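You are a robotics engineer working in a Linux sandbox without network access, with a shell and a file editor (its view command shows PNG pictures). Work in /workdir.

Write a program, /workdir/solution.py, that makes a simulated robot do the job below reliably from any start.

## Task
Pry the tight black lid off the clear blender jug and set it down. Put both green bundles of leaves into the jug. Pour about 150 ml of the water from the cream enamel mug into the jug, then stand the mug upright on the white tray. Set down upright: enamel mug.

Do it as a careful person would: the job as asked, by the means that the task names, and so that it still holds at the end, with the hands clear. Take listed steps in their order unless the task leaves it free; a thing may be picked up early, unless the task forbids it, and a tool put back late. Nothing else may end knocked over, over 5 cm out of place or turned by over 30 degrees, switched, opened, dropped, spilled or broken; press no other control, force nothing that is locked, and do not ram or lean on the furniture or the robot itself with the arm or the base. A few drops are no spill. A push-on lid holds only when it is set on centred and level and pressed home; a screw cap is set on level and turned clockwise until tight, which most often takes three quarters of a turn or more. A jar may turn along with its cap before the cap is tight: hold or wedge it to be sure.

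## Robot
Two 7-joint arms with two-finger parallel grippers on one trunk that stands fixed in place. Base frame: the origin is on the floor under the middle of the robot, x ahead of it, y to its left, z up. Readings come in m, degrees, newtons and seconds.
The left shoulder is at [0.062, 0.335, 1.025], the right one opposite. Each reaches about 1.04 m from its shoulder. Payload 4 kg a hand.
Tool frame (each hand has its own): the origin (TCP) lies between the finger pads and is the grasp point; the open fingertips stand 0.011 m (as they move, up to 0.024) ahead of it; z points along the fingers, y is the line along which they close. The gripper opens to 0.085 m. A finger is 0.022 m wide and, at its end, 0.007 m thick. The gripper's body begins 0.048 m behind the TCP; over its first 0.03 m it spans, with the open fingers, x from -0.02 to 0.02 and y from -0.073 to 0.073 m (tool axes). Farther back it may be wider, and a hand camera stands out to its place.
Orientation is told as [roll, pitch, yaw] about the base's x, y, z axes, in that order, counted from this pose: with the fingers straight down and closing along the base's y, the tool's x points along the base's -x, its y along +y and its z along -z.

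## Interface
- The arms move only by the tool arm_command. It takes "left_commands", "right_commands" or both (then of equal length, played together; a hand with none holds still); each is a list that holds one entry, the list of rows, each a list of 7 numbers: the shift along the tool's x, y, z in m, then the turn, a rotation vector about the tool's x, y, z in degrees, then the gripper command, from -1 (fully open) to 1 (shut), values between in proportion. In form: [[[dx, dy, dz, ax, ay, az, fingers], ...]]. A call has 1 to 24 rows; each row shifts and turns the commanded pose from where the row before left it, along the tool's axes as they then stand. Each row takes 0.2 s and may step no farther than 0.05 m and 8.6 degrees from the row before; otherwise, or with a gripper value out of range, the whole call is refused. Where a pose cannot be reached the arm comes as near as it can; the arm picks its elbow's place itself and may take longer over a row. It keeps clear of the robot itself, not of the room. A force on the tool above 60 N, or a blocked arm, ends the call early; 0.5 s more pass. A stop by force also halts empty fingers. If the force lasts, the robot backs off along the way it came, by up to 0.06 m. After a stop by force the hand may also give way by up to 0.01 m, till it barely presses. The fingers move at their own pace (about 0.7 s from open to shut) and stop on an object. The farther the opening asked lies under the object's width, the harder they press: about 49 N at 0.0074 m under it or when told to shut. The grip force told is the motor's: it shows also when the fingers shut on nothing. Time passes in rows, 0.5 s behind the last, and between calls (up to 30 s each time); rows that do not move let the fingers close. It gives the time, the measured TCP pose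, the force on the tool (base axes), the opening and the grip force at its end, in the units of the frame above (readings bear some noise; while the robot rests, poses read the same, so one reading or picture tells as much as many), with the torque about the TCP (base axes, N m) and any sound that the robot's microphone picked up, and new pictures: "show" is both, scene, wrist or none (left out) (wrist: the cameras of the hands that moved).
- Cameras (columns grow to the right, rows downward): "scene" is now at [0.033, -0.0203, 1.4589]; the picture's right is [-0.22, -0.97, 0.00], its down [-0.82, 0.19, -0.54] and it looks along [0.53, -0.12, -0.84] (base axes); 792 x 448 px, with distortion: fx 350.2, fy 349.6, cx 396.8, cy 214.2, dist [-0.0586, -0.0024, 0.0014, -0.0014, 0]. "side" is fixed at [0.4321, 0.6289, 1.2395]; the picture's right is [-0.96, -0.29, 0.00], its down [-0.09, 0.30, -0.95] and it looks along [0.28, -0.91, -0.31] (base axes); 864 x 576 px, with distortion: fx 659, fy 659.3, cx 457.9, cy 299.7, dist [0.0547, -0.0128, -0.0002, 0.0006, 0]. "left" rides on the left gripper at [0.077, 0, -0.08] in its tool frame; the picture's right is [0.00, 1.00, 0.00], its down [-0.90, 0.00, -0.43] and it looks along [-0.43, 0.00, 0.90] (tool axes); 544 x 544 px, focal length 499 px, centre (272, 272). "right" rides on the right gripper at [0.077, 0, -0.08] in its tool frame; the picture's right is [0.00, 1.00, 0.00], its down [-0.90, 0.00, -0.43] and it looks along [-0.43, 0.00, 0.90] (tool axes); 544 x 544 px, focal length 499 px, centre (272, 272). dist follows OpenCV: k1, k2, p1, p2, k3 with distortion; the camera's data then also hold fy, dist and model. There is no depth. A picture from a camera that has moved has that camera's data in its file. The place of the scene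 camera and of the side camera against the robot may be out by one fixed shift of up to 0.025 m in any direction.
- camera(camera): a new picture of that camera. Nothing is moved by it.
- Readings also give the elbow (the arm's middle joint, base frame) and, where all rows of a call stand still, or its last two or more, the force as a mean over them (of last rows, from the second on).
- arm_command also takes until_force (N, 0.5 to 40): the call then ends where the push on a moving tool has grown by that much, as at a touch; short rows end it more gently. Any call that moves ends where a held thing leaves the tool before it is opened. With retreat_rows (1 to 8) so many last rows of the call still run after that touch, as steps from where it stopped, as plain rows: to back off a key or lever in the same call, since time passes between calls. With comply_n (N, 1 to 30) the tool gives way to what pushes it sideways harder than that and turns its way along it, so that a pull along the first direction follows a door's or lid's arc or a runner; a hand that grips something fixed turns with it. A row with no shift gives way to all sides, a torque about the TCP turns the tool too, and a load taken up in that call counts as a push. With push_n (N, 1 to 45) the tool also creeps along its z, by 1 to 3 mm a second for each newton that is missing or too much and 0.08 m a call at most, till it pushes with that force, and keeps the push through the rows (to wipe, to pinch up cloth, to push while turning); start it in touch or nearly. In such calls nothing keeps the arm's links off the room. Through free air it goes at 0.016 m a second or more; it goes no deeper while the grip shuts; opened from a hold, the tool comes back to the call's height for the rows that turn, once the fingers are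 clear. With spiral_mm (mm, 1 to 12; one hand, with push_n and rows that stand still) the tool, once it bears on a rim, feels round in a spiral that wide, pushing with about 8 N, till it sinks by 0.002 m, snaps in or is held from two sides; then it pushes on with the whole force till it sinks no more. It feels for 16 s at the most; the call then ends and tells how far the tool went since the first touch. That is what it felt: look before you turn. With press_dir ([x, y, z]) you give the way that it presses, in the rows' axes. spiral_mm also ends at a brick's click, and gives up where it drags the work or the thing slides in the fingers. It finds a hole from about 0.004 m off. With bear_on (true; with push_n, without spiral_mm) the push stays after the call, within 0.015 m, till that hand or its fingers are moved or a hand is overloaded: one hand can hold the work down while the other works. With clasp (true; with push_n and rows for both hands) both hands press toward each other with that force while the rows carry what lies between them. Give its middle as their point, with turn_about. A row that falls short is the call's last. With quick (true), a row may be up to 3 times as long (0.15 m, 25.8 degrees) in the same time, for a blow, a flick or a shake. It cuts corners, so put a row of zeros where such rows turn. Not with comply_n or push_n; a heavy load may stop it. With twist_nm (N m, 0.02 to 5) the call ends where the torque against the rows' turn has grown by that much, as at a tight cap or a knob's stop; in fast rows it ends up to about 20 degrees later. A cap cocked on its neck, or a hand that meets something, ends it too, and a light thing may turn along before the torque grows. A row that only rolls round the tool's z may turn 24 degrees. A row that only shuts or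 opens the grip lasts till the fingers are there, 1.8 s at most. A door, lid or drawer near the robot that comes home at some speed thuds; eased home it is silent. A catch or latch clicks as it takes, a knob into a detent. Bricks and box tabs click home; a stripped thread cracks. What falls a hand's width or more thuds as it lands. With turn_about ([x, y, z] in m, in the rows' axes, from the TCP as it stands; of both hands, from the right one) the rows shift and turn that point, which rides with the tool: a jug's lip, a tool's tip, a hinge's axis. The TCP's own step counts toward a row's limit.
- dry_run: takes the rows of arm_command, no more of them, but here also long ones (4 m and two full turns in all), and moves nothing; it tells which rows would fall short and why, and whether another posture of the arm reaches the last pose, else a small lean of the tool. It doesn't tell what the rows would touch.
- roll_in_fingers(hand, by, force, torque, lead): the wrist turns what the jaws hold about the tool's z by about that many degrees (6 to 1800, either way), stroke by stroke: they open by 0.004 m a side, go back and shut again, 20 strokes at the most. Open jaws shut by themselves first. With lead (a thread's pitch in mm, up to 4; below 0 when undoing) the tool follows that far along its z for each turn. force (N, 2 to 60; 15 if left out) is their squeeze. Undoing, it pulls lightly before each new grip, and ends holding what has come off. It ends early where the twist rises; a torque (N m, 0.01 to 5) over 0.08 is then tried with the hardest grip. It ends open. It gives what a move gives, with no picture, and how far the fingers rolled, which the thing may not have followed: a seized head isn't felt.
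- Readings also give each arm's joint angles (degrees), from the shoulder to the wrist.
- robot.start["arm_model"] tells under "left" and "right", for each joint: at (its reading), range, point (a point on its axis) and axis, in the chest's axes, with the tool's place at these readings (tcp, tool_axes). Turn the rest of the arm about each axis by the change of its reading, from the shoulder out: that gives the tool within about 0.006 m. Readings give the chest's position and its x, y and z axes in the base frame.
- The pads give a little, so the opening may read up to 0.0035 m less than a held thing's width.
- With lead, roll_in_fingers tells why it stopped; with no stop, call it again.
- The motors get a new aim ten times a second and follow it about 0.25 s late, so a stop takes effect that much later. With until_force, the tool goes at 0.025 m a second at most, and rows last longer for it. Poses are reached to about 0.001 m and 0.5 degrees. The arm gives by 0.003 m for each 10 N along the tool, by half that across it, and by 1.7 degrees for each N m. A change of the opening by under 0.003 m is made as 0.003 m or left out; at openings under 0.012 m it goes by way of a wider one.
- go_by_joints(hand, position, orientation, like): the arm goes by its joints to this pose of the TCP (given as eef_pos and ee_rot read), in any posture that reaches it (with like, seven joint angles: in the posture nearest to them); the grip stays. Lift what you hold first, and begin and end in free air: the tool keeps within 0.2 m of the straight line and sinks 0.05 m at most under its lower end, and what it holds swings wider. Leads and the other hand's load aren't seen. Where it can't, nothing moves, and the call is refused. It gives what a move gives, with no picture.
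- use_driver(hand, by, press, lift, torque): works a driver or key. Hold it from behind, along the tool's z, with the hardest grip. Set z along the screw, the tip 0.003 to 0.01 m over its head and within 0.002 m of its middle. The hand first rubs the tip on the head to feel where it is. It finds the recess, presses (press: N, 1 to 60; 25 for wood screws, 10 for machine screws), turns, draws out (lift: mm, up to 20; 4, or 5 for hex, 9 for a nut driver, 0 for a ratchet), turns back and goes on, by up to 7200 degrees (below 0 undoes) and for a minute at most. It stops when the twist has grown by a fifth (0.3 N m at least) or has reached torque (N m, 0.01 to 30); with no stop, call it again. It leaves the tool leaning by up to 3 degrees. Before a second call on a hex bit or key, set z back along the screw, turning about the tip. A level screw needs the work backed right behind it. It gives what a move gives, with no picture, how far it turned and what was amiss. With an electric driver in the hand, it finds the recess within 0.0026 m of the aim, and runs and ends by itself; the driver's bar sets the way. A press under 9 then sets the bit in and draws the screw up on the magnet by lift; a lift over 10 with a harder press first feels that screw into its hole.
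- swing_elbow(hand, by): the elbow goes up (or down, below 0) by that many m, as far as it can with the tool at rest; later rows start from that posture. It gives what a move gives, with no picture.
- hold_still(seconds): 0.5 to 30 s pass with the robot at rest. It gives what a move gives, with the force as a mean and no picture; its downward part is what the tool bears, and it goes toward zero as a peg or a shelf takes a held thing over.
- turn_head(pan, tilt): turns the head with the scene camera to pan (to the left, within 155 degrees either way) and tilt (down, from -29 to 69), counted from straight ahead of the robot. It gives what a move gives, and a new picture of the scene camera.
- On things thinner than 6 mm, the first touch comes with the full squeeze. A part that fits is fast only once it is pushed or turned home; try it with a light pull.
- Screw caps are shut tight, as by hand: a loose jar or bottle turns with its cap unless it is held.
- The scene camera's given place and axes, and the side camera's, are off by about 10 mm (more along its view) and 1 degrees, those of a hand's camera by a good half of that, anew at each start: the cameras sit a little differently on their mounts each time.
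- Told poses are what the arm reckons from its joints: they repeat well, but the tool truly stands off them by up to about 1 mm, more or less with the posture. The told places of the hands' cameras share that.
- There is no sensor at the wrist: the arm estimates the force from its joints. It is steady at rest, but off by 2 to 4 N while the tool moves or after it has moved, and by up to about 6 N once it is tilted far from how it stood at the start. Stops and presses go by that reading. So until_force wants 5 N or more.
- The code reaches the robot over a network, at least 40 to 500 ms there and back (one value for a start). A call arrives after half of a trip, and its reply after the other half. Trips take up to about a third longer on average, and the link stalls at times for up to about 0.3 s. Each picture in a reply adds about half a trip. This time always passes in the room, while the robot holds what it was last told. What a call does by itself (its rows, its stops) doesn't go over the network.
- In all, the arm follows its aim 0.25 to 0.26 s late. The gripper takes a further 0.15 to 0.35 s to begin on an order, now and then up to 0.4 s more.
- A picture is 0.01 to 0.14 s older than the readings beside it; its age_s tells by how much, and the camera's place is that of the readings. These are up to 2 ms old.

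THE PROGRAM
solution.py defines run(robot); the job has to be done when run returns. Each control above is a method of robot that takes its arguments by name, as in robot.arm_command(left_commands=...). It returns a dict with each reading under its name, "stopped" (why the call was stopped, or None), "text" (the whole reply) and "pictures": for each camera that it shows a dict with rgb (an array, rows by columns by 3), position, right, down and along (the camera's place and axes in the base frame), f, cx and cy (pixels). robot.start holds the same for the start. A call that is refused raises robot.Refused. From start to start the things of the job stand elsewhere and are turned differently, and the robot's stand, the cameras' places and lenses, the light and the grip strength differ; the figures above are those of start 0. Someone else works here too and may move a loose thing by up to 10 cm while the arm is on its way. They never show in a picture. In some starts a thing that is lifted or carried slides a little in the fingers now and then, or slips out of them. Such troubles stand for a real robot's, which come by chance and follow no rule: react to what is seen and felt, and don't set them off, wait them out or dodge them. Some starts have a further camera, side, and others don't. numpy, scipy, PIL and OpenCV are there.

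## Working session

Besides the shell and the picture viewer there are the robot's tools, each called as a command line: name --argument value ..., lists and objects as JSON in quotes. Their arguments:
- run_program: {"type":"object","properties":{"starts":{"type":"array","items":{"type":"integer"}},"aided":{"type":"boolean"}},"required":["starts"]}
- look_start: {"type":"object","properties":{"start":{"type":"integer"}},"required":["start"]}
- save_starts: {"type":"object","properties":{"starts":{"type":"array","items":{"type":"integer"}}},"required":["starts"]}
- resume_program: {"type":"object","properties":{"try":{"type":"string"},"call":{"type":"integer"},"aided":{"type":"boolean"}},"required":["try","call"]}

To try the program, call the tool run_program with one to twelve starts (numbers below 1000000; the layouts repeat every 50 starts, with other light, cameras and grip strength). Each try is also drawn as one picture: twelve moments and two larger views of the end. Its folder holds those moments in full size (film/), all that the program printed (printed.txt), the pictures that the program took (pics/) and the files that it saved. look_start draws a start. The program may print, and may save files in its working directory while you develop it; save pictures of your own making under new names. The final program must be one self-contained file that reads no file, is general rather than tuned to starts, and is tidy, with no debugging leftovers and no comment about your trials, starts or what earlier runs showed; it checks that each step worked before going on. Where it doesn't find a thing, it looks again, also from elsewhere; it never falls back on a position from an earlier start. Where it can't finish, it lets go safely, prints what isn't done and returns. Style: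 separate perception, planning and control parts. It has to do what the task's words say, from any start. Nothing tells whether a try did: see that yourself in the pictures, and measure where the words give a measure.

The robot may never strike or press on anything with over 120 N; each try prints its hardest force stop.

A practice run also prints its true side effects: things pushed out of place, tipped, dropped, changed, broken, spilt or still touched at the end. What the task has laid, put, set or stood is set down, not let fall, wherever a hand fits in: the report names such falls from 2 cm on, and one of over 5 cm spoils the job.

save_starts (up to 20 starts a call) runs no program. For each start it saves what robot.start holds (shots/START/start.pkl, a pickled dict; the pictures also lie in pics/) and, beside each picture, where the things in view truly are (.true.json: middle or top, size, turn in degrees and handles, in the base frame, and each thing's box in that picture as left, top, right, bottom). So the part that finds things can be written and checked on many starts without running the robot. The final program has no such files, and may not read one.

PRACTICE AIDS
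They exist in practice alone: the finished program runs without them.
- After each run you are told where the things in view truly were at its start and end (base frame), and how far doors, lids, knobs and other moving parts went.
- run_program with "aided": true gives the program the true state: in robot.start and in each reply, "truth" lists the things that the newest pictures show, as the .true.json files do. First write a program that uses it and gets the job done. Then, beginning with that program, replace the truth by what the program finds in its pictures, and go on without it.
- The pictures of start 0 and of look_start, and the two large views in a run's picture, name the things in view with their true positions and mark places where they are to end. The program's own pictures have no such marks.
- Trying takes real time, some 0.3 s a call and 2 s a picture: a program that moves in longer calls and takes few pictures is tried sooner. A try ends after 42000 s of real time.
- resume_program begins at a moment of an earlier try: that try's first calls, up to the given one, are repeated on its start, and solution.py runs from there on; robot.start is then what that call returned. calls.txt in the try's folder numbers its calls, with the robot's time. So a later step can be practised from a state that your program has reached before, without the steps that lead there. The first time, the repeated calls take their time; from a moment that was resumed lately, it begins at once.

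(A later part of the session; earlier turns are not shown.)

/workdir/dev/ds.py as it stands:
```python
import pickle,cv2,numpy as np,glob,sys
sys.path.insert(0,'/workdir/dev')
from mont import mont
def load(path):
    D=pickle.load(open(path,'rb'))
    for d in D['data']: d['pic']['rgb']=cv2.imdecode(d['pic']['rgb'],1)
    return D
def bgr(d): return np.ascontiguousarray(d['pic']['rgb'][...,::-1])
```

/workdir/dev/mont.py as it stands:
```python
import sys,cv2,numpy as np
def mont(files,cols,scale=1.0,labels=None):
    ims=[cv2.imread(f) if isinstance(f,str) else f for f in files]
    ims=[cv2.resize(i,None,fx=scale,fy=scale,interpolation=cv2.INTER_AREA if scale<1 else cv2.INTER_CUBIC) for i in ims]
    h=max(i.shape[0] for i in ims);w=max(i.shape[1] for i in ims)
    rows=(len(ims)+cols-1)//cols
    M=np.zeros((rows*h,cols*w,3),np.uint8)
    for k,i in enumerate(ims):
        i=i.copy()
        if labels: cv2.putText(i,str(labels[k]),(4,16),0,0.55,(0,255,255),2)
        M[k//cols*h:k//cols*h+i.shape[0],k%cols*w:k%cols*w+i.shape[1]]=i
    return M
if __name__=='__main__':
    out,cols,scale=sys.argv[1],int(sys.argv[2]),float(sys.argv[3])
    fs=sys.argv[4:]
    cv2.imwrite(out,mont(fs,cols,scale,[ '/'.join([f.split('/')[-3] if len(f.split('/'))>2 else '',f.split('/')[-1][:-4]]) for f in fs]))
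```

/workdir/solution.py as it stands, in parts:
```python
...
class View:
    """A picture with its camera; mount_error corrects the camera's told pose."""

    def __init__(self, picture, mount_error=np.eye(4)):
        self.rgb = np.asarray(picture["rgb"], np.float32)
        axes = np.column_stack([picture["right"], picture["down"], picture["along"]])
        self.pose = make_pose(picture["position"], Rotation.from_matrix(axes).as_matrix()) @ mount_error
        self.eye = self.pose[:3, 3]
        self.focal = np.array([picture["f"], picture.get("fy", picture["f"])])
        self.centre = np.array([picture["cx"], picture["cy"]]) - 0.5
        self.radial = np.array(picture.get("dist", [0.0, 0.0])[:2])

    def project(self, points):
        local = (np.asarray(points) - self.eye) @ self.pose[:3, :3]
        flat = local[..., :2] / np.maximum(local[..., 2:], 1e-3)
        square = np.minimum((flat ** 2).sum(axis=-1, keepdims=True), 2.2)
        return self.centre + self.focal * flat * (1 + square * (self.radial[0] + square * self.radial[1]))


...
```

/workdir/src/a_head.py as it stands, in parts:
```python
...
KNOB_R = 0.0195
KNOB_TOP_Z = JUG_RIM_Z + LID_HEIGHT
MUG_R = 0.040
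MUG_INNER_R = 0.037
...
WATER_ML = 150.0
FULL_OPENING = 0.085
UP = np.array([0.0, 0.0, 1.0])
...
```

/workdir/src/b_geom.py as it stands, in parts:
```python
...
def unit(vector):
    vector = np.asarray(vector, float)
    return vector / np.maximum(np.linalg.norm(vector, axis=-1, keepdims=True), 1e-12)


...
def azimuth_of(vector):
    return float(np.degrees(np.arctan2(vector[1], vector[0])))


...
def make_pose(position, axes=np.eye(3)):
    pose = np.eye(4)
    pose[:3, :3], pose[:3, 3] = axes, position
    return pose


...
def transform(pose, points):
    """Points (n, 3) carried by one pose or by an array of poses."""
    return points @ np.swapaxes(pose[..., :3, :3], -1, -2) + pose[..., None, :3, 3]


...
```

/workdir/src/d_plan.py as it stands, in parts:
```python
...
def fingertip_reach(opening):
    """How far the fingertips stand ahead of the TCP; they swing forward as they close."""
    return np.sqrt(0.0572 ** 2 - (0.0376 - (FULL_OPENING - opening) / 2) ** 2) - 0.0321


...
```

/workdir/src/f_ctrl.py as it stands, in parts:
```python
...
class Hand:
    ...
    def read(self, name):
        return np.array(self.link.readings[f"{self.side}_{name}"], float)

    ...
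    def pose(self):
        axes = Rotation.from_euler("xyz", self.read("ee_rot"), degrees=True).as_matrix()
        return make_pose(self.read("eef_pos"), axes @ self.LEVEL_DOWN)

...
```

run_program --starts '[8,51,106,163,214,267,319,372,423,474,527,579]' --aided true

```text
start 8: the program ran to its end; ended at 75 s after 46 calls; force stops 0; side effects: none; picture: runs/014_start8/film.png
truly, at the start (base frame, m): blender jug middle [0.708, -0.441, 0.853], turned -172.0 degrees; pandan bundle middle [0.903, -0.087, 0.787], turned 101.0 degrees; pandan bundle middle [0.845, -0.095, 0.783], turned 109.0 degrees; enamel cup middle [0.726, 0.162, 0.805], turned -59.0 degrees; draining tray top [0.769, -0.113, 0.764], turned 101.0 degrees
truly, at the end (base frame, m): blender jug middle [0.708, -0.441, 0.853], turned -172.0 degrees; pandan bundle middle [0.903, -0.087, 0.787], turned 101.0 degrees; pandan bundle middle [0.845, -0.095, 0.783], turned 109.0 degrees; enamel cup middle [0.726, 0.162, 0.805], turned -59.0 degrees; draining tray top [0.769, -0.113, 0.764], turned 101.0 degrees; oven heat dial middle [0.635, -1.028, 1.03], turned to 0.0 degrees (shut 0.0, open 270.0); wooden tray middle [0.81, 0.374, 0.795], turned 0.0 degrees
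truly, parts that move: oven door turns from 0 (shut) to 88 (open) degrees: 0 at the start, 0 to 0 on the way, 0 at the end; oven heat dial turns from 0 (shut) to 270 (open) degrees: 0 at the start, 0 to 0 on the way, 0 at the end; waffle maker lid turns from 0 (shut) to 95 (open) degrees: -0 at the start, -0 to -0 on the way, -0 at the end; blender rotor turns from 0 (shut) to 360 (open) degrees: -0 at the start, -0 to -0 on the way, -0 at the end; oven socket switch turns from -7 (shut) to 7 (open) degrees: 7 at the start, 7 to 7 on the way, 7 at the end; waffle maker socket switch turns from -7 (shut) to 7 (open) degrees: -7 at the start, -7 to -7 on the way, -7 at the end; sideboard top drawer slides from 0 (shut) to 280 (open) mm: 0 at the start, 0 to 0 on the way, 0 at the end

start 51: the program ran to its end; ended at 87 s after 45 calls; force stops 0; side effects: none; picture: runs/014_start51/film.png
truly, at the start (base frame, m): blender jug middle [0.684, -0.199, 0.853], turned 26.0 degrees; pandan bundle middle [0.779, -0.018, 0.787], turned -8.0 degrees; pandan bundle middle [0.79, 0.041, 0.783], turned 0.0 degrees; enamel cup middle [0.579, 0.324, 0.805], turned -5.0 degrees; draining tray top [0.798, 0.118, 0.764], turned -8.0 degrees; pandan tea box middle [0.655, -0.515, 1.197], turned 0.0 degrees; oven door middle [0.608, -0.696, 0.981], turned to 0.0 degrees (shut 0.0, open 88.0)
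truly, at the end (base frame, m): blender jug middle [0.684, -0.199, 0.853], turned 26.0 degrees; pandan bundle middle [0.779, -0.018, 0.787], turned -8.0 degrees; pandan bundle middle [0.79, 0.041, 0.783], turned 0.0 degrees; enamel cup middle [0.579, 0.324, 0.805], turned -5.0 degrees; draining tray top [0.798, 0.118, 0.764], turned -8.0 degrees; oven heat dial middle [0.585, -0.978, 1.03], turned to 0.0 degrees (shut 0.0, open 270.0); oven timer middle [0.585, -0.978, 0.9], turned to 0.0 degrees (shut 0.0, open 270.0); oven door middle [0.608, -0.696, 0.981], turned to 0.0 degrees (shut 0.0, open 88.0)
truly, parts that move: oven door turns from 0 (shut) to 88 (open) degrees: 0 at the start, 0 to 0 on the way, 0 at the end; oven heat dial turns from 0 (shut) to 270 (open) degrees: 0 at the start, 0 to 0 on the way, 0 at the end; oven timer turns from 0 (shut) to 270 (open) degrees: 0 at the start, 0 to 0 on the way, 0 at the end; waffle maker lid turns from 0 (shut) to 95 (open) degrees: -0 at the start, -0 to -0 on the way, -0 at the end; blender rotor turns from 0 (shut) to 360 (open) degrees: 0 at the start, 0 to 0 on the way, 0 at the end; waffle maker socket switch turns from -7 (shut) to 7 (open) degrees: -7 at the start, -7 to -7 on the way, -7 at the end; sideboard top drawer slides from 0 (shut) to 280 (open) mm: 0 at the start, 0 to 0 on the way, 0 at the end

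start 106: the program ran to its end; ended at 77 s after 45 calls; force stops 0; side effects: none; picture: runs/014_start106/film.png
truly, at the start (base frame, m): blender jug middle [0.668, -0.452, 0.853], turned 84.0 degrees; pandan bundle middle [0.614, -0.182, 0.787], turned -89.0 degrees; pandan bundle middle [0.674, -0.184, 0.783], turned -81.0 degrees; enamel cup middle [0.719, 0.087, 0.805], turned -108.0 degrees; draining tray top [0.751, -0.179, 0.764], turned -89.0 degrees; blender lid middle [0.666, -0.475, 0.963], turned 84.0 degrees; pandan tea box middle [0.705, -0.615, 1.197], turned 0.0 degrees
truly, at the end (base frame, m): blender jug middle [0.668, -0.452, 0.853], turned 84.0 degrees; pandan bundle middle [0.614, -0.182, 0.787], turned -89.0 degrees; pandan bundle middle [0.674, -0.184, 0.783], turned -81.0 degrees; enamel cup middle [0.719, 0.087, 0.805], turned -108.0 degrees; draining tray top [0.751, -0.179, 0.764], turned -89.0 degrees; wooden tray middle [0.81, 0.289, 0.795], turned 0.0 degrees; oven heat dial middle [0.635, -1.078, 1.03], turned to 0.0 degrees (shut 0.0, open 270.0); oven door middle [0.658, -0.796, 0.981], turned to 0.0 degrees (shut 0.0, open 88.0)
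truly, parts that move: oven door turns from 0 (shut) to 88 (open) degrees: 0 at the start, 0 to 0 on the way, 0 at the end; waffle maker lid turns from 0 (shut) to 95 (open) degrees: -0 at the start, -0 to -0 on the way, -0 at the end; oven heat dial turns from 0 (shut) to 270 (open) degrees: 0 at the start, 0 to 0 on the way, 0 at the end; blender rotor turns from 0 (shut) to 360 (open) degrees: -0 at the start, -0 to -0 on the way, -0 at the end; waffle maker socket switch turns from -7 (shut) to 7 (open) degrees: -7 at the start, -7 to -7 on the way, -7 at the end; oven socket switch turns from -7 (shut) to 7 (open) degrees: 7 at the start, 7 to 7 on the way, 7 at the end; sideboard top drawer slides from 0 (shut) to 280 (open) mm: 0 at the start, 0 to 0 on the way, 0 at the end

start 163: the program ran to its end; ended at 77 s after 46 calls; force stops 0; side effects: none; picture: runs/014_start163/film.png
truly, at the start (base frame, m): blender jug middle [0.668, -0.385, 0.853], turned 13.0 degrees; pandan bundle middle [0.663, -0.225, 0.787], turned 0.0 degrees; pandan bundle middle [0.665, -0.165, 0.783], turned 8.0 degrees; enamel cup middle [0.61, 0.175, 0.805], turned 18.0 degrees; draining tray top [0.662, -0.088, 0.764], turned 1.0 degrees; pandan tea box middle [0.655, -0.515, 1.197], turned 0.0 degrees; blender lid middle [0.645, -0.39, 0.963], turned 13.0 degrees
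truly, at the end (base frame, m): blender jug middle [0.668, -0.385, 0.853], turned 13.0 degrees; pandan bundle middle [0.663, -0.225, 0.787], turned 0.0 degrees; pandan bundle middle [0.665, -0.165, 0.783], turned 8.0 degrees; enamel cup middle [0.61, 0.175, 0.805], turned 18.0 degrees; draining tray top [0.662, -0.088, 0.764], turned 1.0 degrees; oven heat dial middle [0.585, -0.978, 1.03], turned to 0.0 degrees (shut 0.0, open 270.0); oven timer middle [0.585, -0.978, 0.9], turned to 0.0 degrees (shut 0.0, open 270.0); oven door middle [0.608, -0.696, 0.981], turned to 0.0 degrees (shut 0.0, open 88.0); wooden tray middle [0.76, 0.348, 0.795], turned 0.0 degrees
truly, parts that move: oven door turns from 0 (shut) to 88 (open) degrees: 0 at the start, 0 to 0 on the way, 0 at the end; oven heat dial turns from 0 (shut) to 270 (open) degrees: 0 at the start, 0 to 0 on the way, 0 at the end; oven timer turns from 0 (shut) to 270 (open) degrees: 0 at the start, 0 to 0 on the way, 0 at the end; waffle maker lid turns from 0 (shut) to 95 (open) degrees: -0 at the start, -0 to -0 on the way, -0 at the end; blender rotor turns from 0 (shut) to 360 (open) degrees: 0 at the start, 0 to 0 on the way, 0 at the end; oven socket switch turns from -7 (shut) to 7 (open) degrees: 7 at the start, 7 to 7 on the way, 7 at the end; waffle maker socket switch turns from -7 (shut) to 7 (open) degrees: -7 at the start, -7 to -7 on the way, -7 at the end; sideboard top drawer slides from 0 (shut) to 280 (open) mm: 0 at the start, 0 to 0 on the way, 0 at the end

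start 214: the program ran to its end; ended at 84 s after 48 calls; force stops 0; side effects: none; picture: runs/014_start214/film.png
truly, at the start (base frame, m): blender jug middle [0.796, -0.357, 0.853], turned -99.0 degrees; pandan bundle middle [0.866, -0.066, 0.787], turned 51.0 degrees; pandan bundle middle [0.821, -0.027, 0.783], turned 59.0 degrees; enamel cup middle [0.657, 0.336, 0.805], turned -83.0 degrees; draining tray top [0.759, 0.019, 0.764], turned 52.0 degrees; pandan tea box middle [0.705, -0.565, 1.197], turned 0.0 degrees
truly, at the end (base frame, m): blender jug middle [0.796, -0.357, 0.853], turned -99.0 degrees; pandan bundle middle [0.866, -0.066, 0.787], turned 51.0 degrees; pandan bundle middle [0.821, -0.027, 0.783], turned 59.0 degrees; enamel cup middle [0.657, 0.336, 0.805], turned -83.0 degrees; draining tray top [0.759, 0.019, 0.764], turned 52.0 degrees; oven heat dial middle [0.635, -1.028, 1.03], turned to 0.0 degrees (shut 0.0, open 270.0)
truly, parts that move: oven door turns from 0 (shut) to 88 (open) degrees: 0 at the start, 0 to 0 on the way, 0 at the end; oven heat dial turns from 0 (shut) to 270 (open) degrees: 0 at the start, 0 to 0 on the way, 0 at the end; oven timer turns from 0 (shut) to 270 (open) degrees: 0 at the start, 0 to 0 on the way, 0 at the end; blender rotor turns from 0 (shut) to 360 (open) degrees: 0 at the start, 0 to 0 on the way, 0 at the end; waffle maker socket switch turns from -7 (shut) to 7 (open) degrees: -7 at the start, -7 to -7 on the way, -7 at the end; oven socket switch turns from -7 (shut) to 7 (open) degrees: 7 at the start, 7 to 7 on the way, 7 at the end; waffle maker lid turns from 0 (shut) to 95 (open) degrees: -0 at the start, -0 to -0 on the way, -0 at the end; sideboard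 top drawer slides from 0 (shut) to 280 (open) mm: 0 at the start, 0 to 0 on the way, 0 at the end

start 267: the program ran to its end; ended at 74 s after 45 calls; force stops 0; side effects: none; picture: runs/014_start267/film.png
truly, at the start (base frame, m): blender jug middle [0.61, -0.34, 0.853], turned 105.0 degrees; pandan bundle middle [0.858, -0.027, 0.787], turned 84.0 degrees; pandan bundle middle [0.799, -0.018, 0.783], turned 92.0 degrees; enamel cup middle [0.739, 0.218, 0.805], turned -133.0 degrees; draining tray top [0.722, -0.012, 0.764], turned 84.0 degrees; pandan tea box middle [0.655, -0.565, 1.197], turned 0.0 degrees; oven door middle [0.608, -0.746, 0.981], turned to 0.0 degrees (shut 0.0, open 88.0)
truly, at the end (base frame, m): blender jug middle [0.61, -0.34, 0.853], turned 105.0 degrees; pandan bundle middle [0.858, -0.027, 0.787], turned 84.0 degrees; pandan bundle middle [0.799, -0.018, 0.783], turned 92.0 degrees; enamel cup middle [0.739, 0.218, 0.805], turned -133.0 degrees; draining tray top [0.722, -0.012, 0.764], turned 84.0 degrees; oven heat dial middle [0.585, -1.028, 1.03], turned to 0.0 degrees (shut 0.0, open 270.0); wooden tray middle [0.76, 0.435, 0.795], turned 0.0 degrees; oven timer middle [0.585, -1.028, 0.9], turned to 0.0 degrees (shut 0.0, open 270.0); oven door middle [0.608, -0.746, 0.981], turned to 0.0 degrees (shut 0.0, open 88.0)
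truly, parts that move: oven door turns from 0 (shut) to 88 (open) degrees: 0 at the start, 0 to 0 on the way, 0 at the end; oven heat dial turns from 0 (shut) to 270 (open) degrees: 0 at the start, 0 to 0 on the way, 0 at the end; oven timer turns from 0 (shut) to 270 (open) degrees: 0 at the start, 0 to 0 on the way, 0 at the end; waffle maker lid turns from 0 (shut) to 95 (open) degrees: -0 at the start, -0 to -0 on the way, -0 at the end; blender rotor turns from 0 (shut) to 360 (open) degrees: -0 at the start, -0 to -0 on the way, -0 at the end; waffle maker socket switch turns from -7 (shut) to 7 (open) degrees: -7 at the start, -7 to -7 on the way, -7 at the end; sideboard top drawer slides from 0 (shut) to 280 (open) mm: 0 at the start, 0 to 0 on the way, 0 at the end

start 319: the program ran to its end; ended at 76 s after 46 calls; force stops 0; side effects: none; picture: runs/014_start319/film.png
truly, at the start (base frame, m): blender jug middle [0.606, -0.432, 0.853], turned 142.0 degrees; pandan bundle middle [0.564, -0.113, 0.787], turned -99.0 degrees; pandan bundle middle [0.622, -0.124, 0.783], turned -91.0 degrees; enamel cup middle [0.719, 0.086, 0.805], turned -16.0 degrees; draining tray top [0.699, -0.133, 0.764], turned -98.0 degrees; pandan tea box middle [0.655, -0.565, 1.197], turned 0.0 degrees; blender lid middle [0.624, -0.447, 0.963], turned 142.0 degrees
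truly, at the end (base frame, m): blender jug middle [0.606, -0.432, 0.853], turned 142.0 degrees; pandan bundle middle [0.564, -0.113, 0.787], turned -99.0 degrees; pandan bundle middle [0.622, -0.124, 0.783], turned -91.0 degrees; enamel cup middle [0.719, 0.086, 0.805], turned -16.0 degrees; draining tray top [0.699, -0.133, 0.764], turned -98.0 degrees; oven heat dial middle [0.585, -1.028, 1.03], turned to 0.0 degrees (shut 0.0, open 270.0); wooden tray middle [0.76, 0.302, 0.795], turned 0.0 degrees; oven timer middle [0.585, -1.028, 0.9], turned to 0.0 degrees (shut 0.0, open 270.0); oven door middle [0.608, -0.746, 0.981], turned to 0.0 degrees (shut 0.0, open 88.0)
truly, parts that move: oven door turns from 0 (shut) to 88 (open) degrees: 0 at the start, 0 to 0 on the way, 0 at the end; oven heat dial turns from 0 (shut) to 270 (open) degrees: 0 at the start, 0 to 0 on the way, 0 at the end; oven timer turns from 0 (shut) to 270 (open) degrees: 0 at the start, 0 to 0 on the way, 0 at the end; blender rotor turns from 0 (shut) to 360 (open) degrees: -0 at the start, -0 to -0 on the way, -0 at the end; waffle maker lid turns from 0 (shut) to 95 (open) degrees: -0 at the start, -0 to -0 on the way, -0 at the end; oven socket switch turns from -7 (shut) to 7 (open) degrees: 7 at the start, 7 to 7 on the way, 7 at the end; waffle maker socket switch turns from -7 (shut) to 7 (open) degrees: -7 at the start, -7 to -7 on the way, -7 at the end; sideboard top drawer slides from 0 (shut) to 280 (open) mm: 0 at the start, 0 to 0 on the way, 0 at the end

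start 372: the program ran to its end; ended at 102 s after 46 calls; force stops 0; side effects: none; picture: runs/014_start372/film.png
truly, at the start (base frame, m): blender jug middle [0.625, -0.399, 0.853], turned -3.0 degrees; pandan bundle middle [0.792, 0.015, 0.787], turned 149.0 degrees; pandan bundle middle [0.759, -0.035, 0.783], turned 157.0 degrees; enamel cup middle [0.896, 0.208, 0.805], turned 21.0 degrees; draining tray top [0.722, -0.103, 0.764], turned 149.0 degrees; blender lid middle [0.601, -0.398, 0.963], turned -3.0 degrees
truly, at the end (base frame, m): blender jug middle [0.625, -0.399, 0.853], turned -3.0 degrees; pandan bundle middle [0.792, 0.015, 0.787], turned 149.0 degrees; pandan bundle middle [0.759, -0.035, 0.783], turned 157.0 degrees; enamel cup middle [0.896, 0.208, 0.805], turned 21.0 degrees; draining tray top [0.722, -0.103, 0.764], turned 149.0 degrees; oven heat dial middle [0.585, -1.078, 1.03], turned to 0.0 degrees (shut 0.0, open 270.0); oven door middle [0.608, -0.796, 0.981], turned to 0.0 degrees (shut 0.0, open 88.0); oven timer middle [0.585, -1.078, 0.9], turned to 0.0 degrees (shut 0.0, open 270.0); wooden tray middle [0.806, 0.43, 0.795], turned 0.0 degrees
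truly, parts that move: oven heat dial turns from 0 (shut) to 270 (open) degrees: 0 at the start, 0 to 0 on the way, 0 at the end; oven door turns from 0 (shut) to 88 (open) degrees: 0 at the start, 0 to 0 on the way, 0 at the end; oven timer turns from 0 (shut) to 270 (open) degrees: 0 at the start, 0 to 0 on the way, 0 at the end; blender rotor turns from 0 (shut) to 360 (open) degrees: -0 at the start, -0 to -0 on the way, -0 at the end; sideboard top drawer slides from 0 (shut) to 280 (open) mm: 0 at the start, 0 to 0 on the way, 0 at the end

start 423: the program ran to its end; ended at 85 s after 48 calls; force stops 0; side effects: none; picture: runs/014_start423/film.png
truly, at the start (base frame, m): blender jug middle [0.831, -0.238, 0.853], turned -8.0 degrees; pandan bundle middle [0.675, 0.125, 0.787], turned -88.0 degrees; pandan bundle middle [0.735, 0.124, 0.783], turned -80.0 degrees; enamel cup middle [0.644, 0.325, 0.805], turned 0.0 degrees; draining tray top [0.812, 0.13, 0.764], turned -88.0 degrees
truly, at the end (base frame, m): blender jug middle [0.831, -0.238, 0.853], turned -8.0 degrees; pandan bundle middle [0.675, 0.125, 0.787], turned -88.0 degrees; pandan bundle middle [0.735, 0.124, 0.783], turned -80.0 degrees; enamel cup middle [0.644, 0.325, 0.805], turned 0.0 degrees; draining tray top [0.812, 0.13, 0.764], turned -88.0 degrees; oven heat dial middle [0.635, -1.028, 1.03], turned to 0.0 degrees (shut 0.0, open 270.0)
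truly, parts that move: oven heat dial turns from 0 (shut) to 270 (open) degrees: 0 at the start, 0 to 0 on the way, 0 at the end; oven door turns from 0 (shut) to 88 (open) degrees: 0 at the start, 0 to 0 on the way, 0 at the end; blender rotor turns from 0 (shut) to 360 (open) degrees: 0 at the start, 0 to 0 on the way, 0 at the end; waffle maker socket switch turns from -7 (shut) to 7 (open) degrees: -7 at the start, -7 to -7 on the way, -7 at the end; oven socket switch turns from -7 (shut) to 7 (open) degrees: 7 at the start, 7 to 7 on the way, 7 at the end; waffle maker lid turns from 0 (shut) to 95 (open) degrees: -0 at the start, -0 to -0 on the way, -0 at the end; sideboard top drawer slides from 0 (shut) to 280 (open) mm: 0 at the start, 0 to 0 on the way, 0 at the end

start 474: the program ran to its end; ended at 83 s after 47 calls; force stops 0; side effects: none; picture: runs/014_start474/film.png
truly, at the start (base frame, m): blender jug middle [0.594, -0.276, 0.853], turned -175.0 degrees; pandan bundle middle [0.906, 0.008, 0.787], turned 102.0 degrees; pandan bundle middle [0.847, -0.002, 0.783], turned 110.0 degrees; enamel cup middle [0.566, 0.255, 0.805], turned 87.0 degrees; draining tray top [0.772, -0.021, 0.764], turned 102.0 degrees; blender lid middle [0.617, -0.274, 0.963], turned -175.0 degrees
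truly, at the end (base frame, m): blender jug middle [0.594, -0.276, 0.853], turned -175.0 degrees; pandan bundle middle [0.906, 0.008, 0.787], turned 102.0 degrees; pandan bundle middle [0.847, -0.002, 0.783], turned 110.0 degrees; enamel cup middle [0.566, 0.255, 0.805], turned 87.0 degrees; draining tray top [0.772, -0.021, 0.764], turned 102.0 degrees; oven heat dial middle [0.585, -0.978, 1.03], turned to 0.0 degrees (shut 0.0, open 270.0); oven timer middle [0.585, -0.978, 0.9], turned to 0.0 degrees (shut 0.0, open 270.0); oven door middle [0.608, -0.696, 0.981], turned to 0.0 degrees (shut 0.0, open 88.0)
truly, parts that move: oven door turns from 0 (shut) to 88 (open) degrees: 0 at the start, 0 to 0 on the way, 0 at the end; oven timer turns from 0 (shut) to 270 (open) degrees: 0 at the start, 0 to 0 on the way, 0 at the end; oven heat dial turns from 0 (shut) to 270 (open) degrees: 0 at the start, 0 to 0 on the way, 0 at the end; waffle maker lid turns from 0 (shut) to 95 (open) degrees: -0 at the start, -0 to -0 on the way, -0 at the end; blender rotor turns from 0 (shut) to 360 (open) degrees: -0 at the start, -0 to -0 on the way, -0 at the end; sideboard top drawer slides from 0 (shut) to 280 (open) mm: 0 at the start, 0 to 0 on the way, 0 at the end; waffle maker socket switch turns from -7 (shut) to 7 (open) degrees: -7 at the start, -7 to -7 on the way, -7 at the end

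start 527: the program ran to its end; ended at 85 s after 48 calls; force stops 0; side effects: none; picture: runs/014_start527/film.png
truly, at the start (base frame, m): blender jug middle [0.774, -0.425, 0.853], turned -151.0 degrees; pandan bundle middle [0.57, -0.121, 0.787], turned -105.0 degrees; pandan bundle middle [0.626, -0.14, 0.783], turned -97.0 degrees; enamel cup middle [0.634, 0.176, 0.805], turned 0.0 degrees; draining tray top [0.702, -0.157, 0.764], turned -105.0 degrees
truly, at the end (base frame, m): blender jug middle [0.774, -0.425, 0.853], turned -151.0 degrees; pandan bundle middle [0.57, -0.121, 0.787], turned -105.0 degrees; pandan bundle middle [0.626, -0.14, 0.783], turned -97.0 degrees; enamel cup middle [0.634, 0.176, 0.805], turned 0.0 degrees; draining tray top [0.702, -0.157, 0.764], turned -105.0 degrees; oven heat dial middle [0.585, -1.078, 1.03], turned to 0.0 degrees (shut 0.0, open 270.0); oven door middle [0.608, -0.796, 0.981], turned to 0.0 degrees (shut 0.0, open 88.0); oven timer middle [0.585, -1.078, 0.9], turned to 0.0 degrees (shut 0.0, open 270.0); wooden tray middle [0.76, 0.331, 0.795], turned 0.0 degrees
truly, parts that move: oven heat dial turns from 0 (shut) to 270 (open) degrees: 0 at the start, 0 to 0 on the way, 0 at the end; oven door turns from 0 (shut) to 88 (open) degrees: 0 at the start, 0 to 0 on the way, 0 at the end; oven timer turns from 0 (shut) to 270 (open) degrees: 0 at the start, 0 to 0 on the way, 0 at the end; blender rotor turns from 0 (shut) to 360 (open) degrees: -0 at the start, -0 to -0 on the way, -0 at the end; waffle maker socket switch turns from -7 (shut) to 7 (open) degrees: -7 at the start, -7 to -7 on the way, -7 at the end; oven socket switch turns from -7 (shut) to 7 (open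) degrees: 7 at the start, 7 to 7 on the way, 7 at the end; waffle maker lid turns from 0 (shut) to 95 (open) degrees: -0 at the start, -0 to -0 on the way, -0 at the end; sideboard top drawer slides from 0 (shut) to 280 (open) mm: 0 at the start, 0 to 0 on the way, 0 at the end

start 579: the program ran to its end; ended at 81 s after 46 calls; force stops 0; side effects: none; picture: runs/014_start579/film.png
truly, at the start (base frame, m): blender jug middle [0.583, -0.457, 0.853], turned 82.0 degrees; pandan bundle middle [0.646, -0.089, 0.787], turned -101.0 degrees; pandan bundle middle [0.704, -0.103, 0.783], turned -93.0 degrees; enamel cup middle [0.634, 0.245, 0.805], turned 0.0 degrees; draining tray top [0.781, -0.115, 0.764], turned -101.0 degrees
truly, at the end (base frame, m): blender jug middle [0.583, -0.457, 0.853], turned 82.0 degrees; pandan bundle middle [0.646, -0.089, 0.787], turned -101.0 degrees; pandan bundle middle [0.704, -0.103, 0.783], turned -93.0 degrees; enamel cup middle [0.634, 0.245, 0.805], turned 0.0 degrees; draining tray top [0.781, -0.115, 0.764], turned -101.0 degrees; oven heat dial middle [0.585, -1.078, 1.03], turned to 0.0 degrees (shut 0.0, open 270.0); oven door middle [0.608, -0.796, 0.981], turned to 0.0 degrees (shut 0.0, open 88.0); oven timer middle [0.585, -1.078, 0.9], turned to 0.0 degrees (shut 0.0, open 270.0)
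truly, parts that move: oven heat dial turns from 0 (shut) to 270 (open) degrees: 0 at the start, 0 to 0 on the way, 0 at the end; oven door turns from 0 (shut) to 88 (open) degrees: 0 at the start, 0 to 0 on the way, 0 at the end; oven timer turns from 0 (shut) to 270 (open) degrees: 0 at the start, 0 to 0 on the way, 0 at the end; blender rotor turns from 0 (shut) to 360 (open) degrees: -0 at the start, -0 to -0 on the way, -0 at the end; waffle maker lid turns from 0 (shut) to 95 (open) degrees: -0 at the start, -0 to -0 on the way, -0 at the end; sideboard top drawer slides from 0 (shut) to 280 (open) mm: 0 at the start, 0 to 0 on the way, 0 at the end
```

```bash
cd /workdir; cat >> dev/ds.py <<'EOF'
def alld(pat='runs/01[234]_*/data.pkl'):
    return {p.split('/')[1][9:]:load(p) for p in sorted(glob.glob(pat))}
def src(*names):
    return ''.join(open(f).read() for f in sorted(glob.glob('/workdir/src/[a-z]_*.py')) if f.split('/')[-1][0] in names)
def get(D,tag,cam=None):
    return [d for d in D['data'] if d['tag']==tag and cam in(None,d['cam'])]
EOF
python3 - <<'EOF'
import sys;sys.path.insert(0,'dev')
from ds import *
A=alld();ims=[];L=[]
for k in list(A)[2:14]:
    for cam in('left','right'):
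        c=get(A[k],'cal',cam);ims.append(bgr(c[1 if len(ims)%4<2 else 2])[290:]);L.append(k+cam)
cv2.imwrite('dev/m1.jpg',mont(ims,4,0.7,L))
print([(d['read']['left_finger_gap'],d['read']['right_finger_gap']) for d in get(A['0'],'cal')])
EOF
```

```text
[(0.0852, 0.0852), (0.0852, 0.0603), (0.0852, 0.0252), (0.0852, 0.0), (0.0852, 0.0852), (0.0603, 0.0852), (0.0252, 0.0852), (0.0, 0.0852)]
```

View /workdir/dev/m1.jpg

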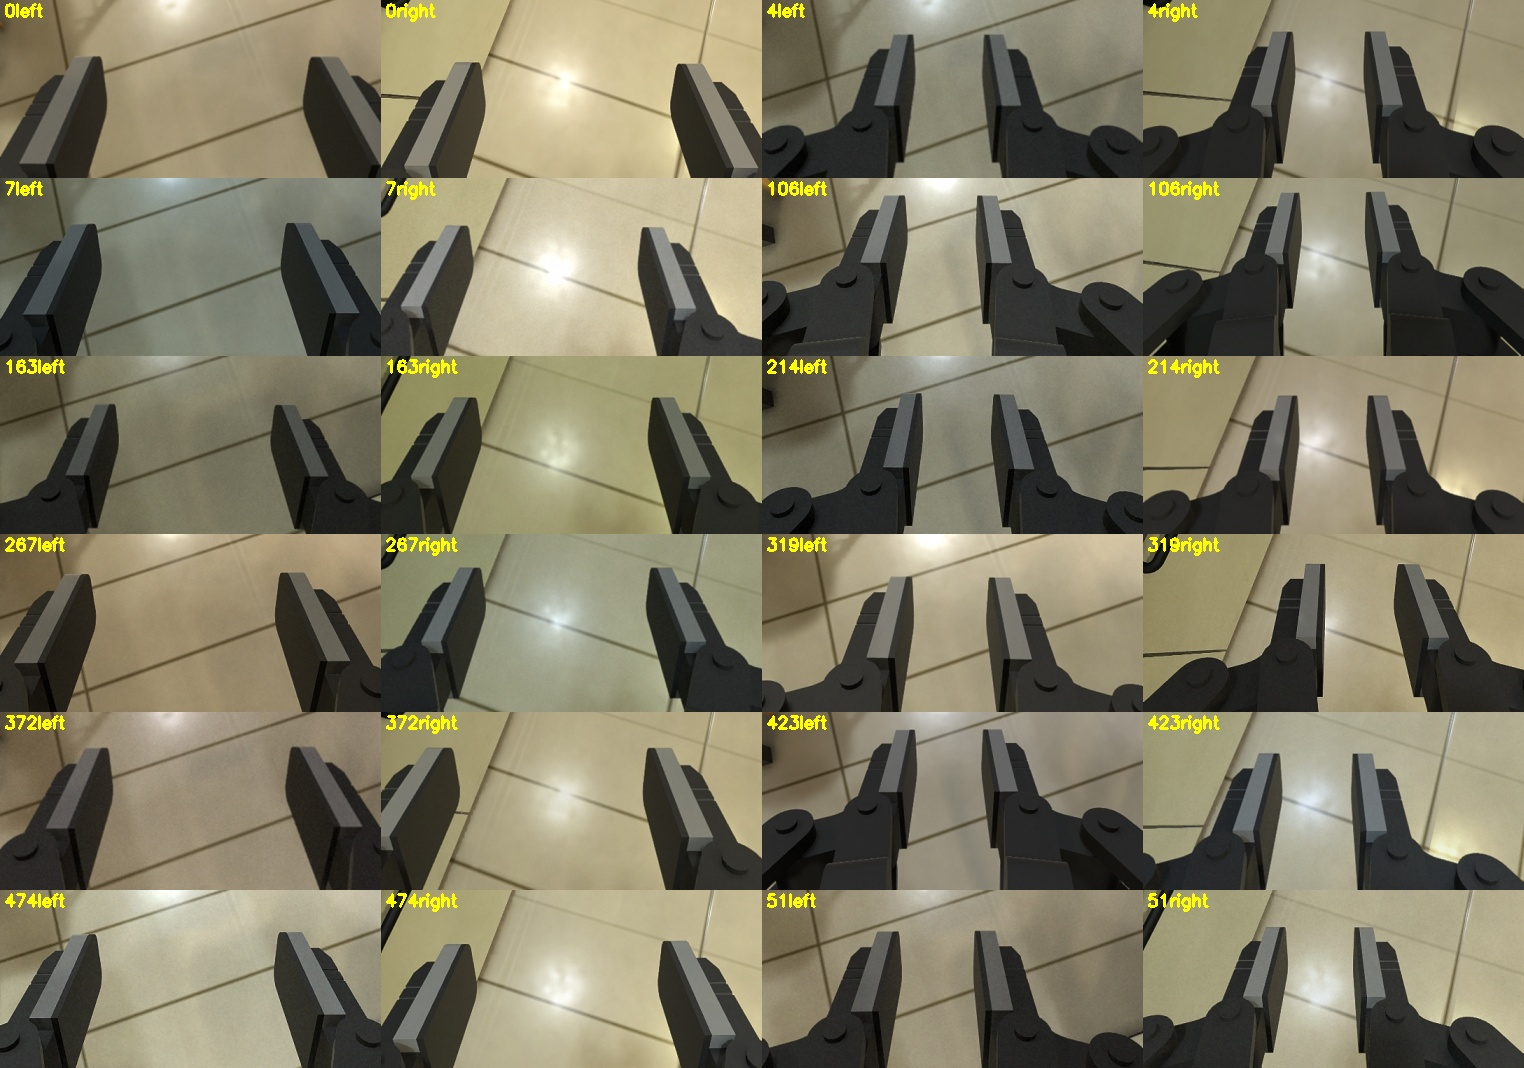

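```bash
cd /workdir/src
cat > c_perc.py <<'EOF'

# ======================================================================================
# Perception
# ======================================================================================

class View:
    """A picture with its camera; mount_error corrects the camera's told pose."""

    def __init__(self, picture, mount_error=np.eye(4)):
        self.rgb = cv2.GaussianBlur(np.asarray(picture["rgb"], np.float32), (0, 0), 0.7) + 6
        self.light = np.log(self.rgb.mean(axis=2))
        axes = np.column_stack([picture["right"], picture["down"], picture["along"]])
        self.pose = make_pose(picture["position"], Rotation.from_matrix(axes).as_matrix()) @ mount_error
        self.eye = self.pose[:3, 3]
        self.focal = np.array([picture["f"], picture.get("fy", picture["f"])])
        self.centre = np.array([picture["cx"], picture["cy"]]) - 0.5
        self.radial = np.array(picture.get("dist", [0.0, 0.0])[:2])

    def project(self, points):
        local = (points - self.eye) @ self.pose[:3, :3]
        flat = local[..., :2] / np.maximum(local[..., 2:], 1e-3)
        if self.radial.any():
            square = np.minimum(flat[..., :1] ** 2 + flat[..., 1:] ** 2, 2.2)
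            flat = flat * (1 + square * (self.radial[0] + square * self.radial[1]))
        return self.centre + self.focal * flat

    def sample(self, image, points):
        """The image's values where the points show; NaN outside the picture."""
        pixels = np.clip(self.project(points), -9, 9999).astype(np.float32)
        rows = pixels.reshape(-1, pixels.shape[-2], 2)
        values = [cv2.remap(image, rows[first:first + 30000], None, cv2.INTER_LINEAR,
                            borderMode=cv2.BORDER_CONSTANT, borderValue=(np.nan,) * 4)
                  for first in range(0, len(rows), 30000)]
        return np.concatenate(values).reshape(pixels.shape[:-1] + image.shape[2:])

    def contrast(self, brighter, darker, softness=0.2, image=None):
        """From -1 to 1 for each pair of points: how clearly the first is the brighter."""
        image = self.light if image is None else image
        step = self.sample(image, brighter) - self.sample(image, darker)
        return np.nan_to_num(step / (np.abs(step) + softness))


def grid(*axes):
    return np.stack(np.meshgrid(*axes, indexing="ij"), -1).reshape(-1, len(axes))


def ticks(middle, span, pitch):
    return middle + pitch * np.arange(-round(span / pitch), round(span / pitch) + 1)


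def best_of(score, trials):
    """The row of trials that scores highest, and its score."""
    scores = np.concatenate([score(trials[first:first + 4000]) for first in range(0, len(trials), 4000)])
    return trials[np.argmax(scores)], float(scores.max())


def climb(score, guess, pitches, rounds=4):
    """Refine a guess on ever finer grids."""
    value = 0.0
    for pitch in np.outer(0.5 ** np.arange(rounds), pitches):
        guess, value = best_of(score, grid(*[ticks(g, 3 * p, p) for g, p in zip(guess, pitch)]))
    return guess, value


def circle(radius, z, angles):
    angles = np.radians(angles)
    return np.stack(np.broadcast_arrays(radius * np.cos(angles), radius * np.sin(angles), z), -1)


def laid_out(points, places):
    """Points of a thing at each of the places, given as rows (x, y) or (x, y, yaw)."""
    yaw = np.radians(places[:, 2:]) if places.shape[1] > 2 else 0.0
    x = places[:, :1] + np.cos(yaw) * points[:, 0] - np.sin(yaw) * points[:, 1]
    y = places[:, 1:2] + np.sin(yaw) * points[:, 0] + np.cos(yaw) * points[:, 1]
    return np.stack([x, y, np.broadcast_to(points[:, 2], x.shape)], -1)


def edge_score(view, brighter, darker, softness=0.2):
    """A score for places of a thing that shows these pairs of brighter and darker points."""
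    return lambda places: view.contrast(laid_out(brighter, places), laid_out(darker, places),
                                        softness).mean(axis=-1)


def fingertip_marks(picture):
    """Innermost column and top row of the two finger pads, seen dark against the floor."""
    gray = cv2.GaussianBlur(np.asarray(picture["rgb"], np.float32).mean(axis=2), (0, 0), 1.0)
    height, width = gray.shape
    floor = np.median(gray[height * 5 // 8:height * 7 // 8, width * 3 // 8:width * 5 // 8])
    dark = cv2.morphologyEx(np.uint8(gray < 0.5 * floor), cv2.MORPH_OPEN, np.ones((5, 5), np.uint8))
    dark[:height * 9 // 16] = 0
    labels = cv2.connectedComponents(dark)[1]
    marks = []
    for inward, half in ((1, labels[:, :width // 2]), (-1, labels[:, width // 2:])):
        low = half[-40:][half[-40:] > 0]
        if len(low) < 500:
            return None
        rows, columns = np.nonzero(labels == np.bincount(low).argmax())
        inner = np.sort(inward * columns)[-12:].mean() * inward
        marks += [inner + 0.5 * inward, np.sort(rows[np.abs(columns - inner) < 35])[:5].mean() - 0.5]
    return np.array(marks)


def fit_mount_error(shots):
    """How the hand's camera sits off its told pose, from (picture, tool pose, gap) shots."""
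    sights = []
    for picture, tool, gap in shots:
        tip, marks = fingertip_reach(gap), fingertip_marks(picture)
        corners = [(x, side * gap / 2, tip + z) for side in (-1, 1) for x, z in PAD_CORNERS]
        if marks is not None:
            sights.append((View(picture), transform(tool, np.array(corners)), marks))

    def as_pose(values):
        return make_pose(values[:3], Rotation.from_rotvec(values[3:], degrees=True).as_matrix())

    def misses(values):
        errors = [values / [0.004, 0.004, 0.006, 0.4, 0.4, 0.5]]
        for view, corners, marks in sights:
            moved = view.pose @ np.linalg.inv(view.pose @ as_pose(values))
            errors.append((view.project(transform(moved, corners))[range(4), [0, 1, 0, 1]] - marks) / 0.7)
        return np.concatenate(errors)

    return as_pose(least_squares(misses, np.zeros(6), x_scale=[0.004] * 3 + [0.4] * 3).x)


ALL_ROUND = np.arange(0, 360, 7.5)


def find_rim(view, near, span, inner, outer, z):
    """The middle of a pale, level ring near a point, and how clearly it shows (0 to 1)."""
    def score(spread):
        middle = circle((inner + outer) / 2, z, ALL_ROUND)
        return edge_score(view, np.vstack([middle, middle]), np.vstack(
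            [circle(inner - spread, z, ALL_ROUND), circle(outer + spread, z, ALL_ROUND)]), 0.12)

    guess, _ = best_of(score(0.003), grid(ticks(near[0], span, 0.002), ticks(near[1], span, 0.002)))
    return climb(score(0.0015), guess, [0.001, 0.001])


def knob_score(view, top_z):
    """Pale knob on the black lid: the lid has to be dark on every side."""
    angles = ALL_ROUND[::4]
    knob, lid = circle(0.008, top_z - 0.005, angles), circle(0.04, top_z - 0.022, angles)

    def score(places):
        contrasts = np.sort(view.contrast(laid_out(knob, places), laid_out(lid, places), 0.4), axis=-1)
        return contrasts[:, :6].mean(axis=-1)

    return score


def find_knob(view, near, span, top_z):
    """The middle of the lid's knob near a point, and how clearly it shows."""
    guess, clarity = best_of(knob_score(view, top_z),
                             grid(ticks(near[0], span, 0.003), ticks(near[1], span, 0.003)))
    far_side = azimuth_of(guess - view.eye[:2]) + np.arange(-96, 97, 4)
    for spread in (0.005, 0.0015):
        guess, sharpness = climb(edge_score(view, circle(KNOB_R - spread, top_z, far_side),
                                            circle(KNOB_R + spread, top_z, far_side), 0.6),
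                                 guess, [spread / 2] * 2)
    return guess, min(clarity, sharpness)

EOF
sed -i 's/^FULL_OPENING = 0.085/FULL_OPENING = 0.085\nPAD_CORNERS = ((-0.007, 0.0), (0.009, 0.0))    # (x, z from the tip) of its innermost and top points/' a_head.py
cat >> ../dev/ds.py <<'EOF'
def toolpose(d,G):
    s=d['cam'];r=d['read']
    return G['make_pose'](r[s+'_eef_pos'],G['Rotation'].from_euler('xyz',r[s+'_ee_rot'],degrees=True).as_matrix()@np.diag([-1.,1,-1]))
def calib(D,G,idx=(1,)):
    return {c:G['fit_mount_error']([(d['pic'],toolpose(d,G),d['read'][c+'_finger_gap']) for i,d in enumerate(get(D,'cal',c)) if i in idx]) for c in('left','right')}
def truths(D):
    T=D['T'];h=lambda a:np.array([np.cos(np.radians(a)),np.sin(np.radians(a))])
    j=T['blender jug'];m=T['enamel cup'];t=T['draining tray']
    J=np.array(T['blender rotor']['centre'][:2]) if 'blender rotor' in T else np.array(T['blender lid']['centre'][:2]) if 'blender lid' in T else np.array(j['centre'][:2])-0.0232*h(j['yaw'])
    return dict(J=J,jy=j['yaw'],M=np.array(m['centre'][:2])-0.014*h(m['yaw']),my=m['yaw'],C=np.array(t.get('top',t.get('centre'))[:2]),ty=t['yaw'],B=[v for k,v in T.items() if 'bundle' in k],tea=np.array(T['tea'] if 'tea' in T else T['pandan tea box']['centre']))
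EOF
cd ..; cat > /tmp/t2.py <<'EOF'
import sys,time;sys.path.insert(0,'dev')
from ds import *
exec(src('a','b','c','d'));G=globals();np.set_printoptions(precision=1,suppress=True,linewidth=200)
A=alld('runs/01[34]_*/data.pkl');E=[];Cs=[]
for k,D in A.items():
    C=calib(D,G);t=truths(D);row=[];s=''
    for tag,cam in(('mug','left'),('mug2','left'),('jug','right'),('jug2','right')):
        d=get(D,tag)[0]
        for c in(np.eye(4),C[cam]):
            v=View(d['pic'],c)
            if 'mug' in tag: p,q=find_rim(v,t['M']+0.02,0.06,MUG_INNER_R,MUG_R,0.85);e=p-t['M']
            else: p,q=find_knob(v,t['J']+0.02,0.08,KNOB_TOP_Z);e=p-t['J']
            f=unit(v.pose[:2,2]);e=np.array([e@f,e@[f[1],-f[0]]])*1000;row.append(e)
        s+=f'{e} {q:.2f} '
    E.append(row);Cs+=[C['left'][:3,3],C['right'][:3,3]];print(k,s,C['left'][:3,3]*1000,C['right'][:3,3]*1000)
print(np.mean(E,0).ravel(),'\n',np.std(E,0).ravel(),np.mean(Cs,0)*1000,np.std(Cs,0)*1000)
EOF
time python3 /tmp/t2.py
```

```text
0 [-0.3 -0.8] 0.84 [-2.8  2.2] 0.76 [-26.7 -56.8] 0.37 [-0.5  0.1] 0.56  [-5.2 -1.4 18.4] [-2.3 -4.2 12. ]
4 [1.1 1.5] 0.85 [-2.  -1.9] 0.78 [ 1.1 -1.3] 0.57 [-78.1 -46.2] 0.46  [ 1.4  0.6 -2.9] [ 1.3  0.9 -0.2]
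7 [-0.4 -1.8] 0.84 [1.3 3. ] 0.82 [ 0.9 -1.2] 0.49 [0.1 0.4] 0.54  [ 0.5 -0.7  8.3] [ 5.  -2.7 -1.9]
106 [ 4.3 -3.9] 0.85 [-3.9  7.8] 0.82 [-13.4 -66. ] 0.40 [-1.3  1.1] 0.60  [5.3 5.1 0.8] [ 0.2  5.9 -9.9]
163 [-2.1  0.7] 0.84 [3. 0.] 0.74 [  6.2 -70. ] 0.41 [-2.   0.6] 0.65  [ -1.9  -5.4 -14.9] [ 2.2  0.3 -0.8]
214 [ 0.4 -1.9] 0.86 [-0.1  2.4] 0.82 [28.5 92.8] 0.20 [-0.4  0.4] 0.56  [-0.7 -1.9  0. ] [ 0.4 -2.2 -2. ]
267 [ 1.  -3.4] 0.85 [5.  4.7] 0.83 [-18.8 -69. ] 0.32 [ 1.6 -0.8] 0.56  [1.9 0.7 8.6] [ 1.8  2.4 -5.9]
319 [1.3 2.6] 0.85 [-6.4 -1.8] 0.79 [1.1 1.4] 0.59 [-0.9 -0.8] 0.63  [-0.2 -1.7  7.3] [-9.5  1.7  1.1]
372 [2.2 1.3] 0.84 [-4.5 -1. ] 0.77 [-43.6 -66.4] 0.36 [ -7.1 -64.7] 0.22  [-1.9  4.   3.3] [ 6.7  3.7 10.6]
423 [-1.9 -0.7] 0.84 [ 3.5 -1.6] 0.80 [ 2.8 -0.3] 0.61 [-1.3  1.3] 0.60  [ 0.2  3.4 -6.4] [ 5.9 -2.1  1.9]
474 [0.7 1.4] 0.82 [-2.7 -3.9] 0.81 [ 2.1 -1.1] 0.55 [-2.4  0.7] 0.59  [-0.   1.   3.3] [ 1.4 -1.4  8.7]
51 [3.  0.1] 0.82 [-5.8 -2.7] 0.79 [ 3.3 -0.4] 0.57 [-3.9  0.8] 0.58  [ 6.1 -0.9  5.9] [ 4.8 -1.6 -5.6]
527 [-0.   1.2] 0.86 [-2.3 -1.6] 0.82 [-0.1  0.2] 0.58 [ 0.2 -0.6] 0.58  [1.2 0.4 3.5] [  3.6   1.2 -15.8]
579 [2.  1.2] 0.86 [-0.1 -2.2] 0.82 [-19.3 -49.3] 0.33 [-1.7 -0.6] 0.48  [-2.8  0.2  9.7] [-1.4 -1.7 -1.6]
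8 [-2.4 -1.3] 0.86 [5.7 1.2] 0.82 [2.1 1.3] 0.69 [-4.3  0.4] 0.70  [3.  1.9 1.3] [ 2.7 -0.6  0.3]
[ -0.1  -0.2   0.6  -0.3   0.   -0.3  -0.8   0.3  -1.  -12.9  -4.9 -19.1  -7.4  -8.3  -6.8  -7.2] 
 [ 2.9  3.5  1.8  1.9  4.6  4.2  3.7  3.1 11.8 41.4 16.4 42.6 27.5 19.5 19.2 19.2] [1.  0.2 1.2] [3.4 2.6 7.5]
real	0m6.771s
user	0m6.154s
sys	0m0.909s
```

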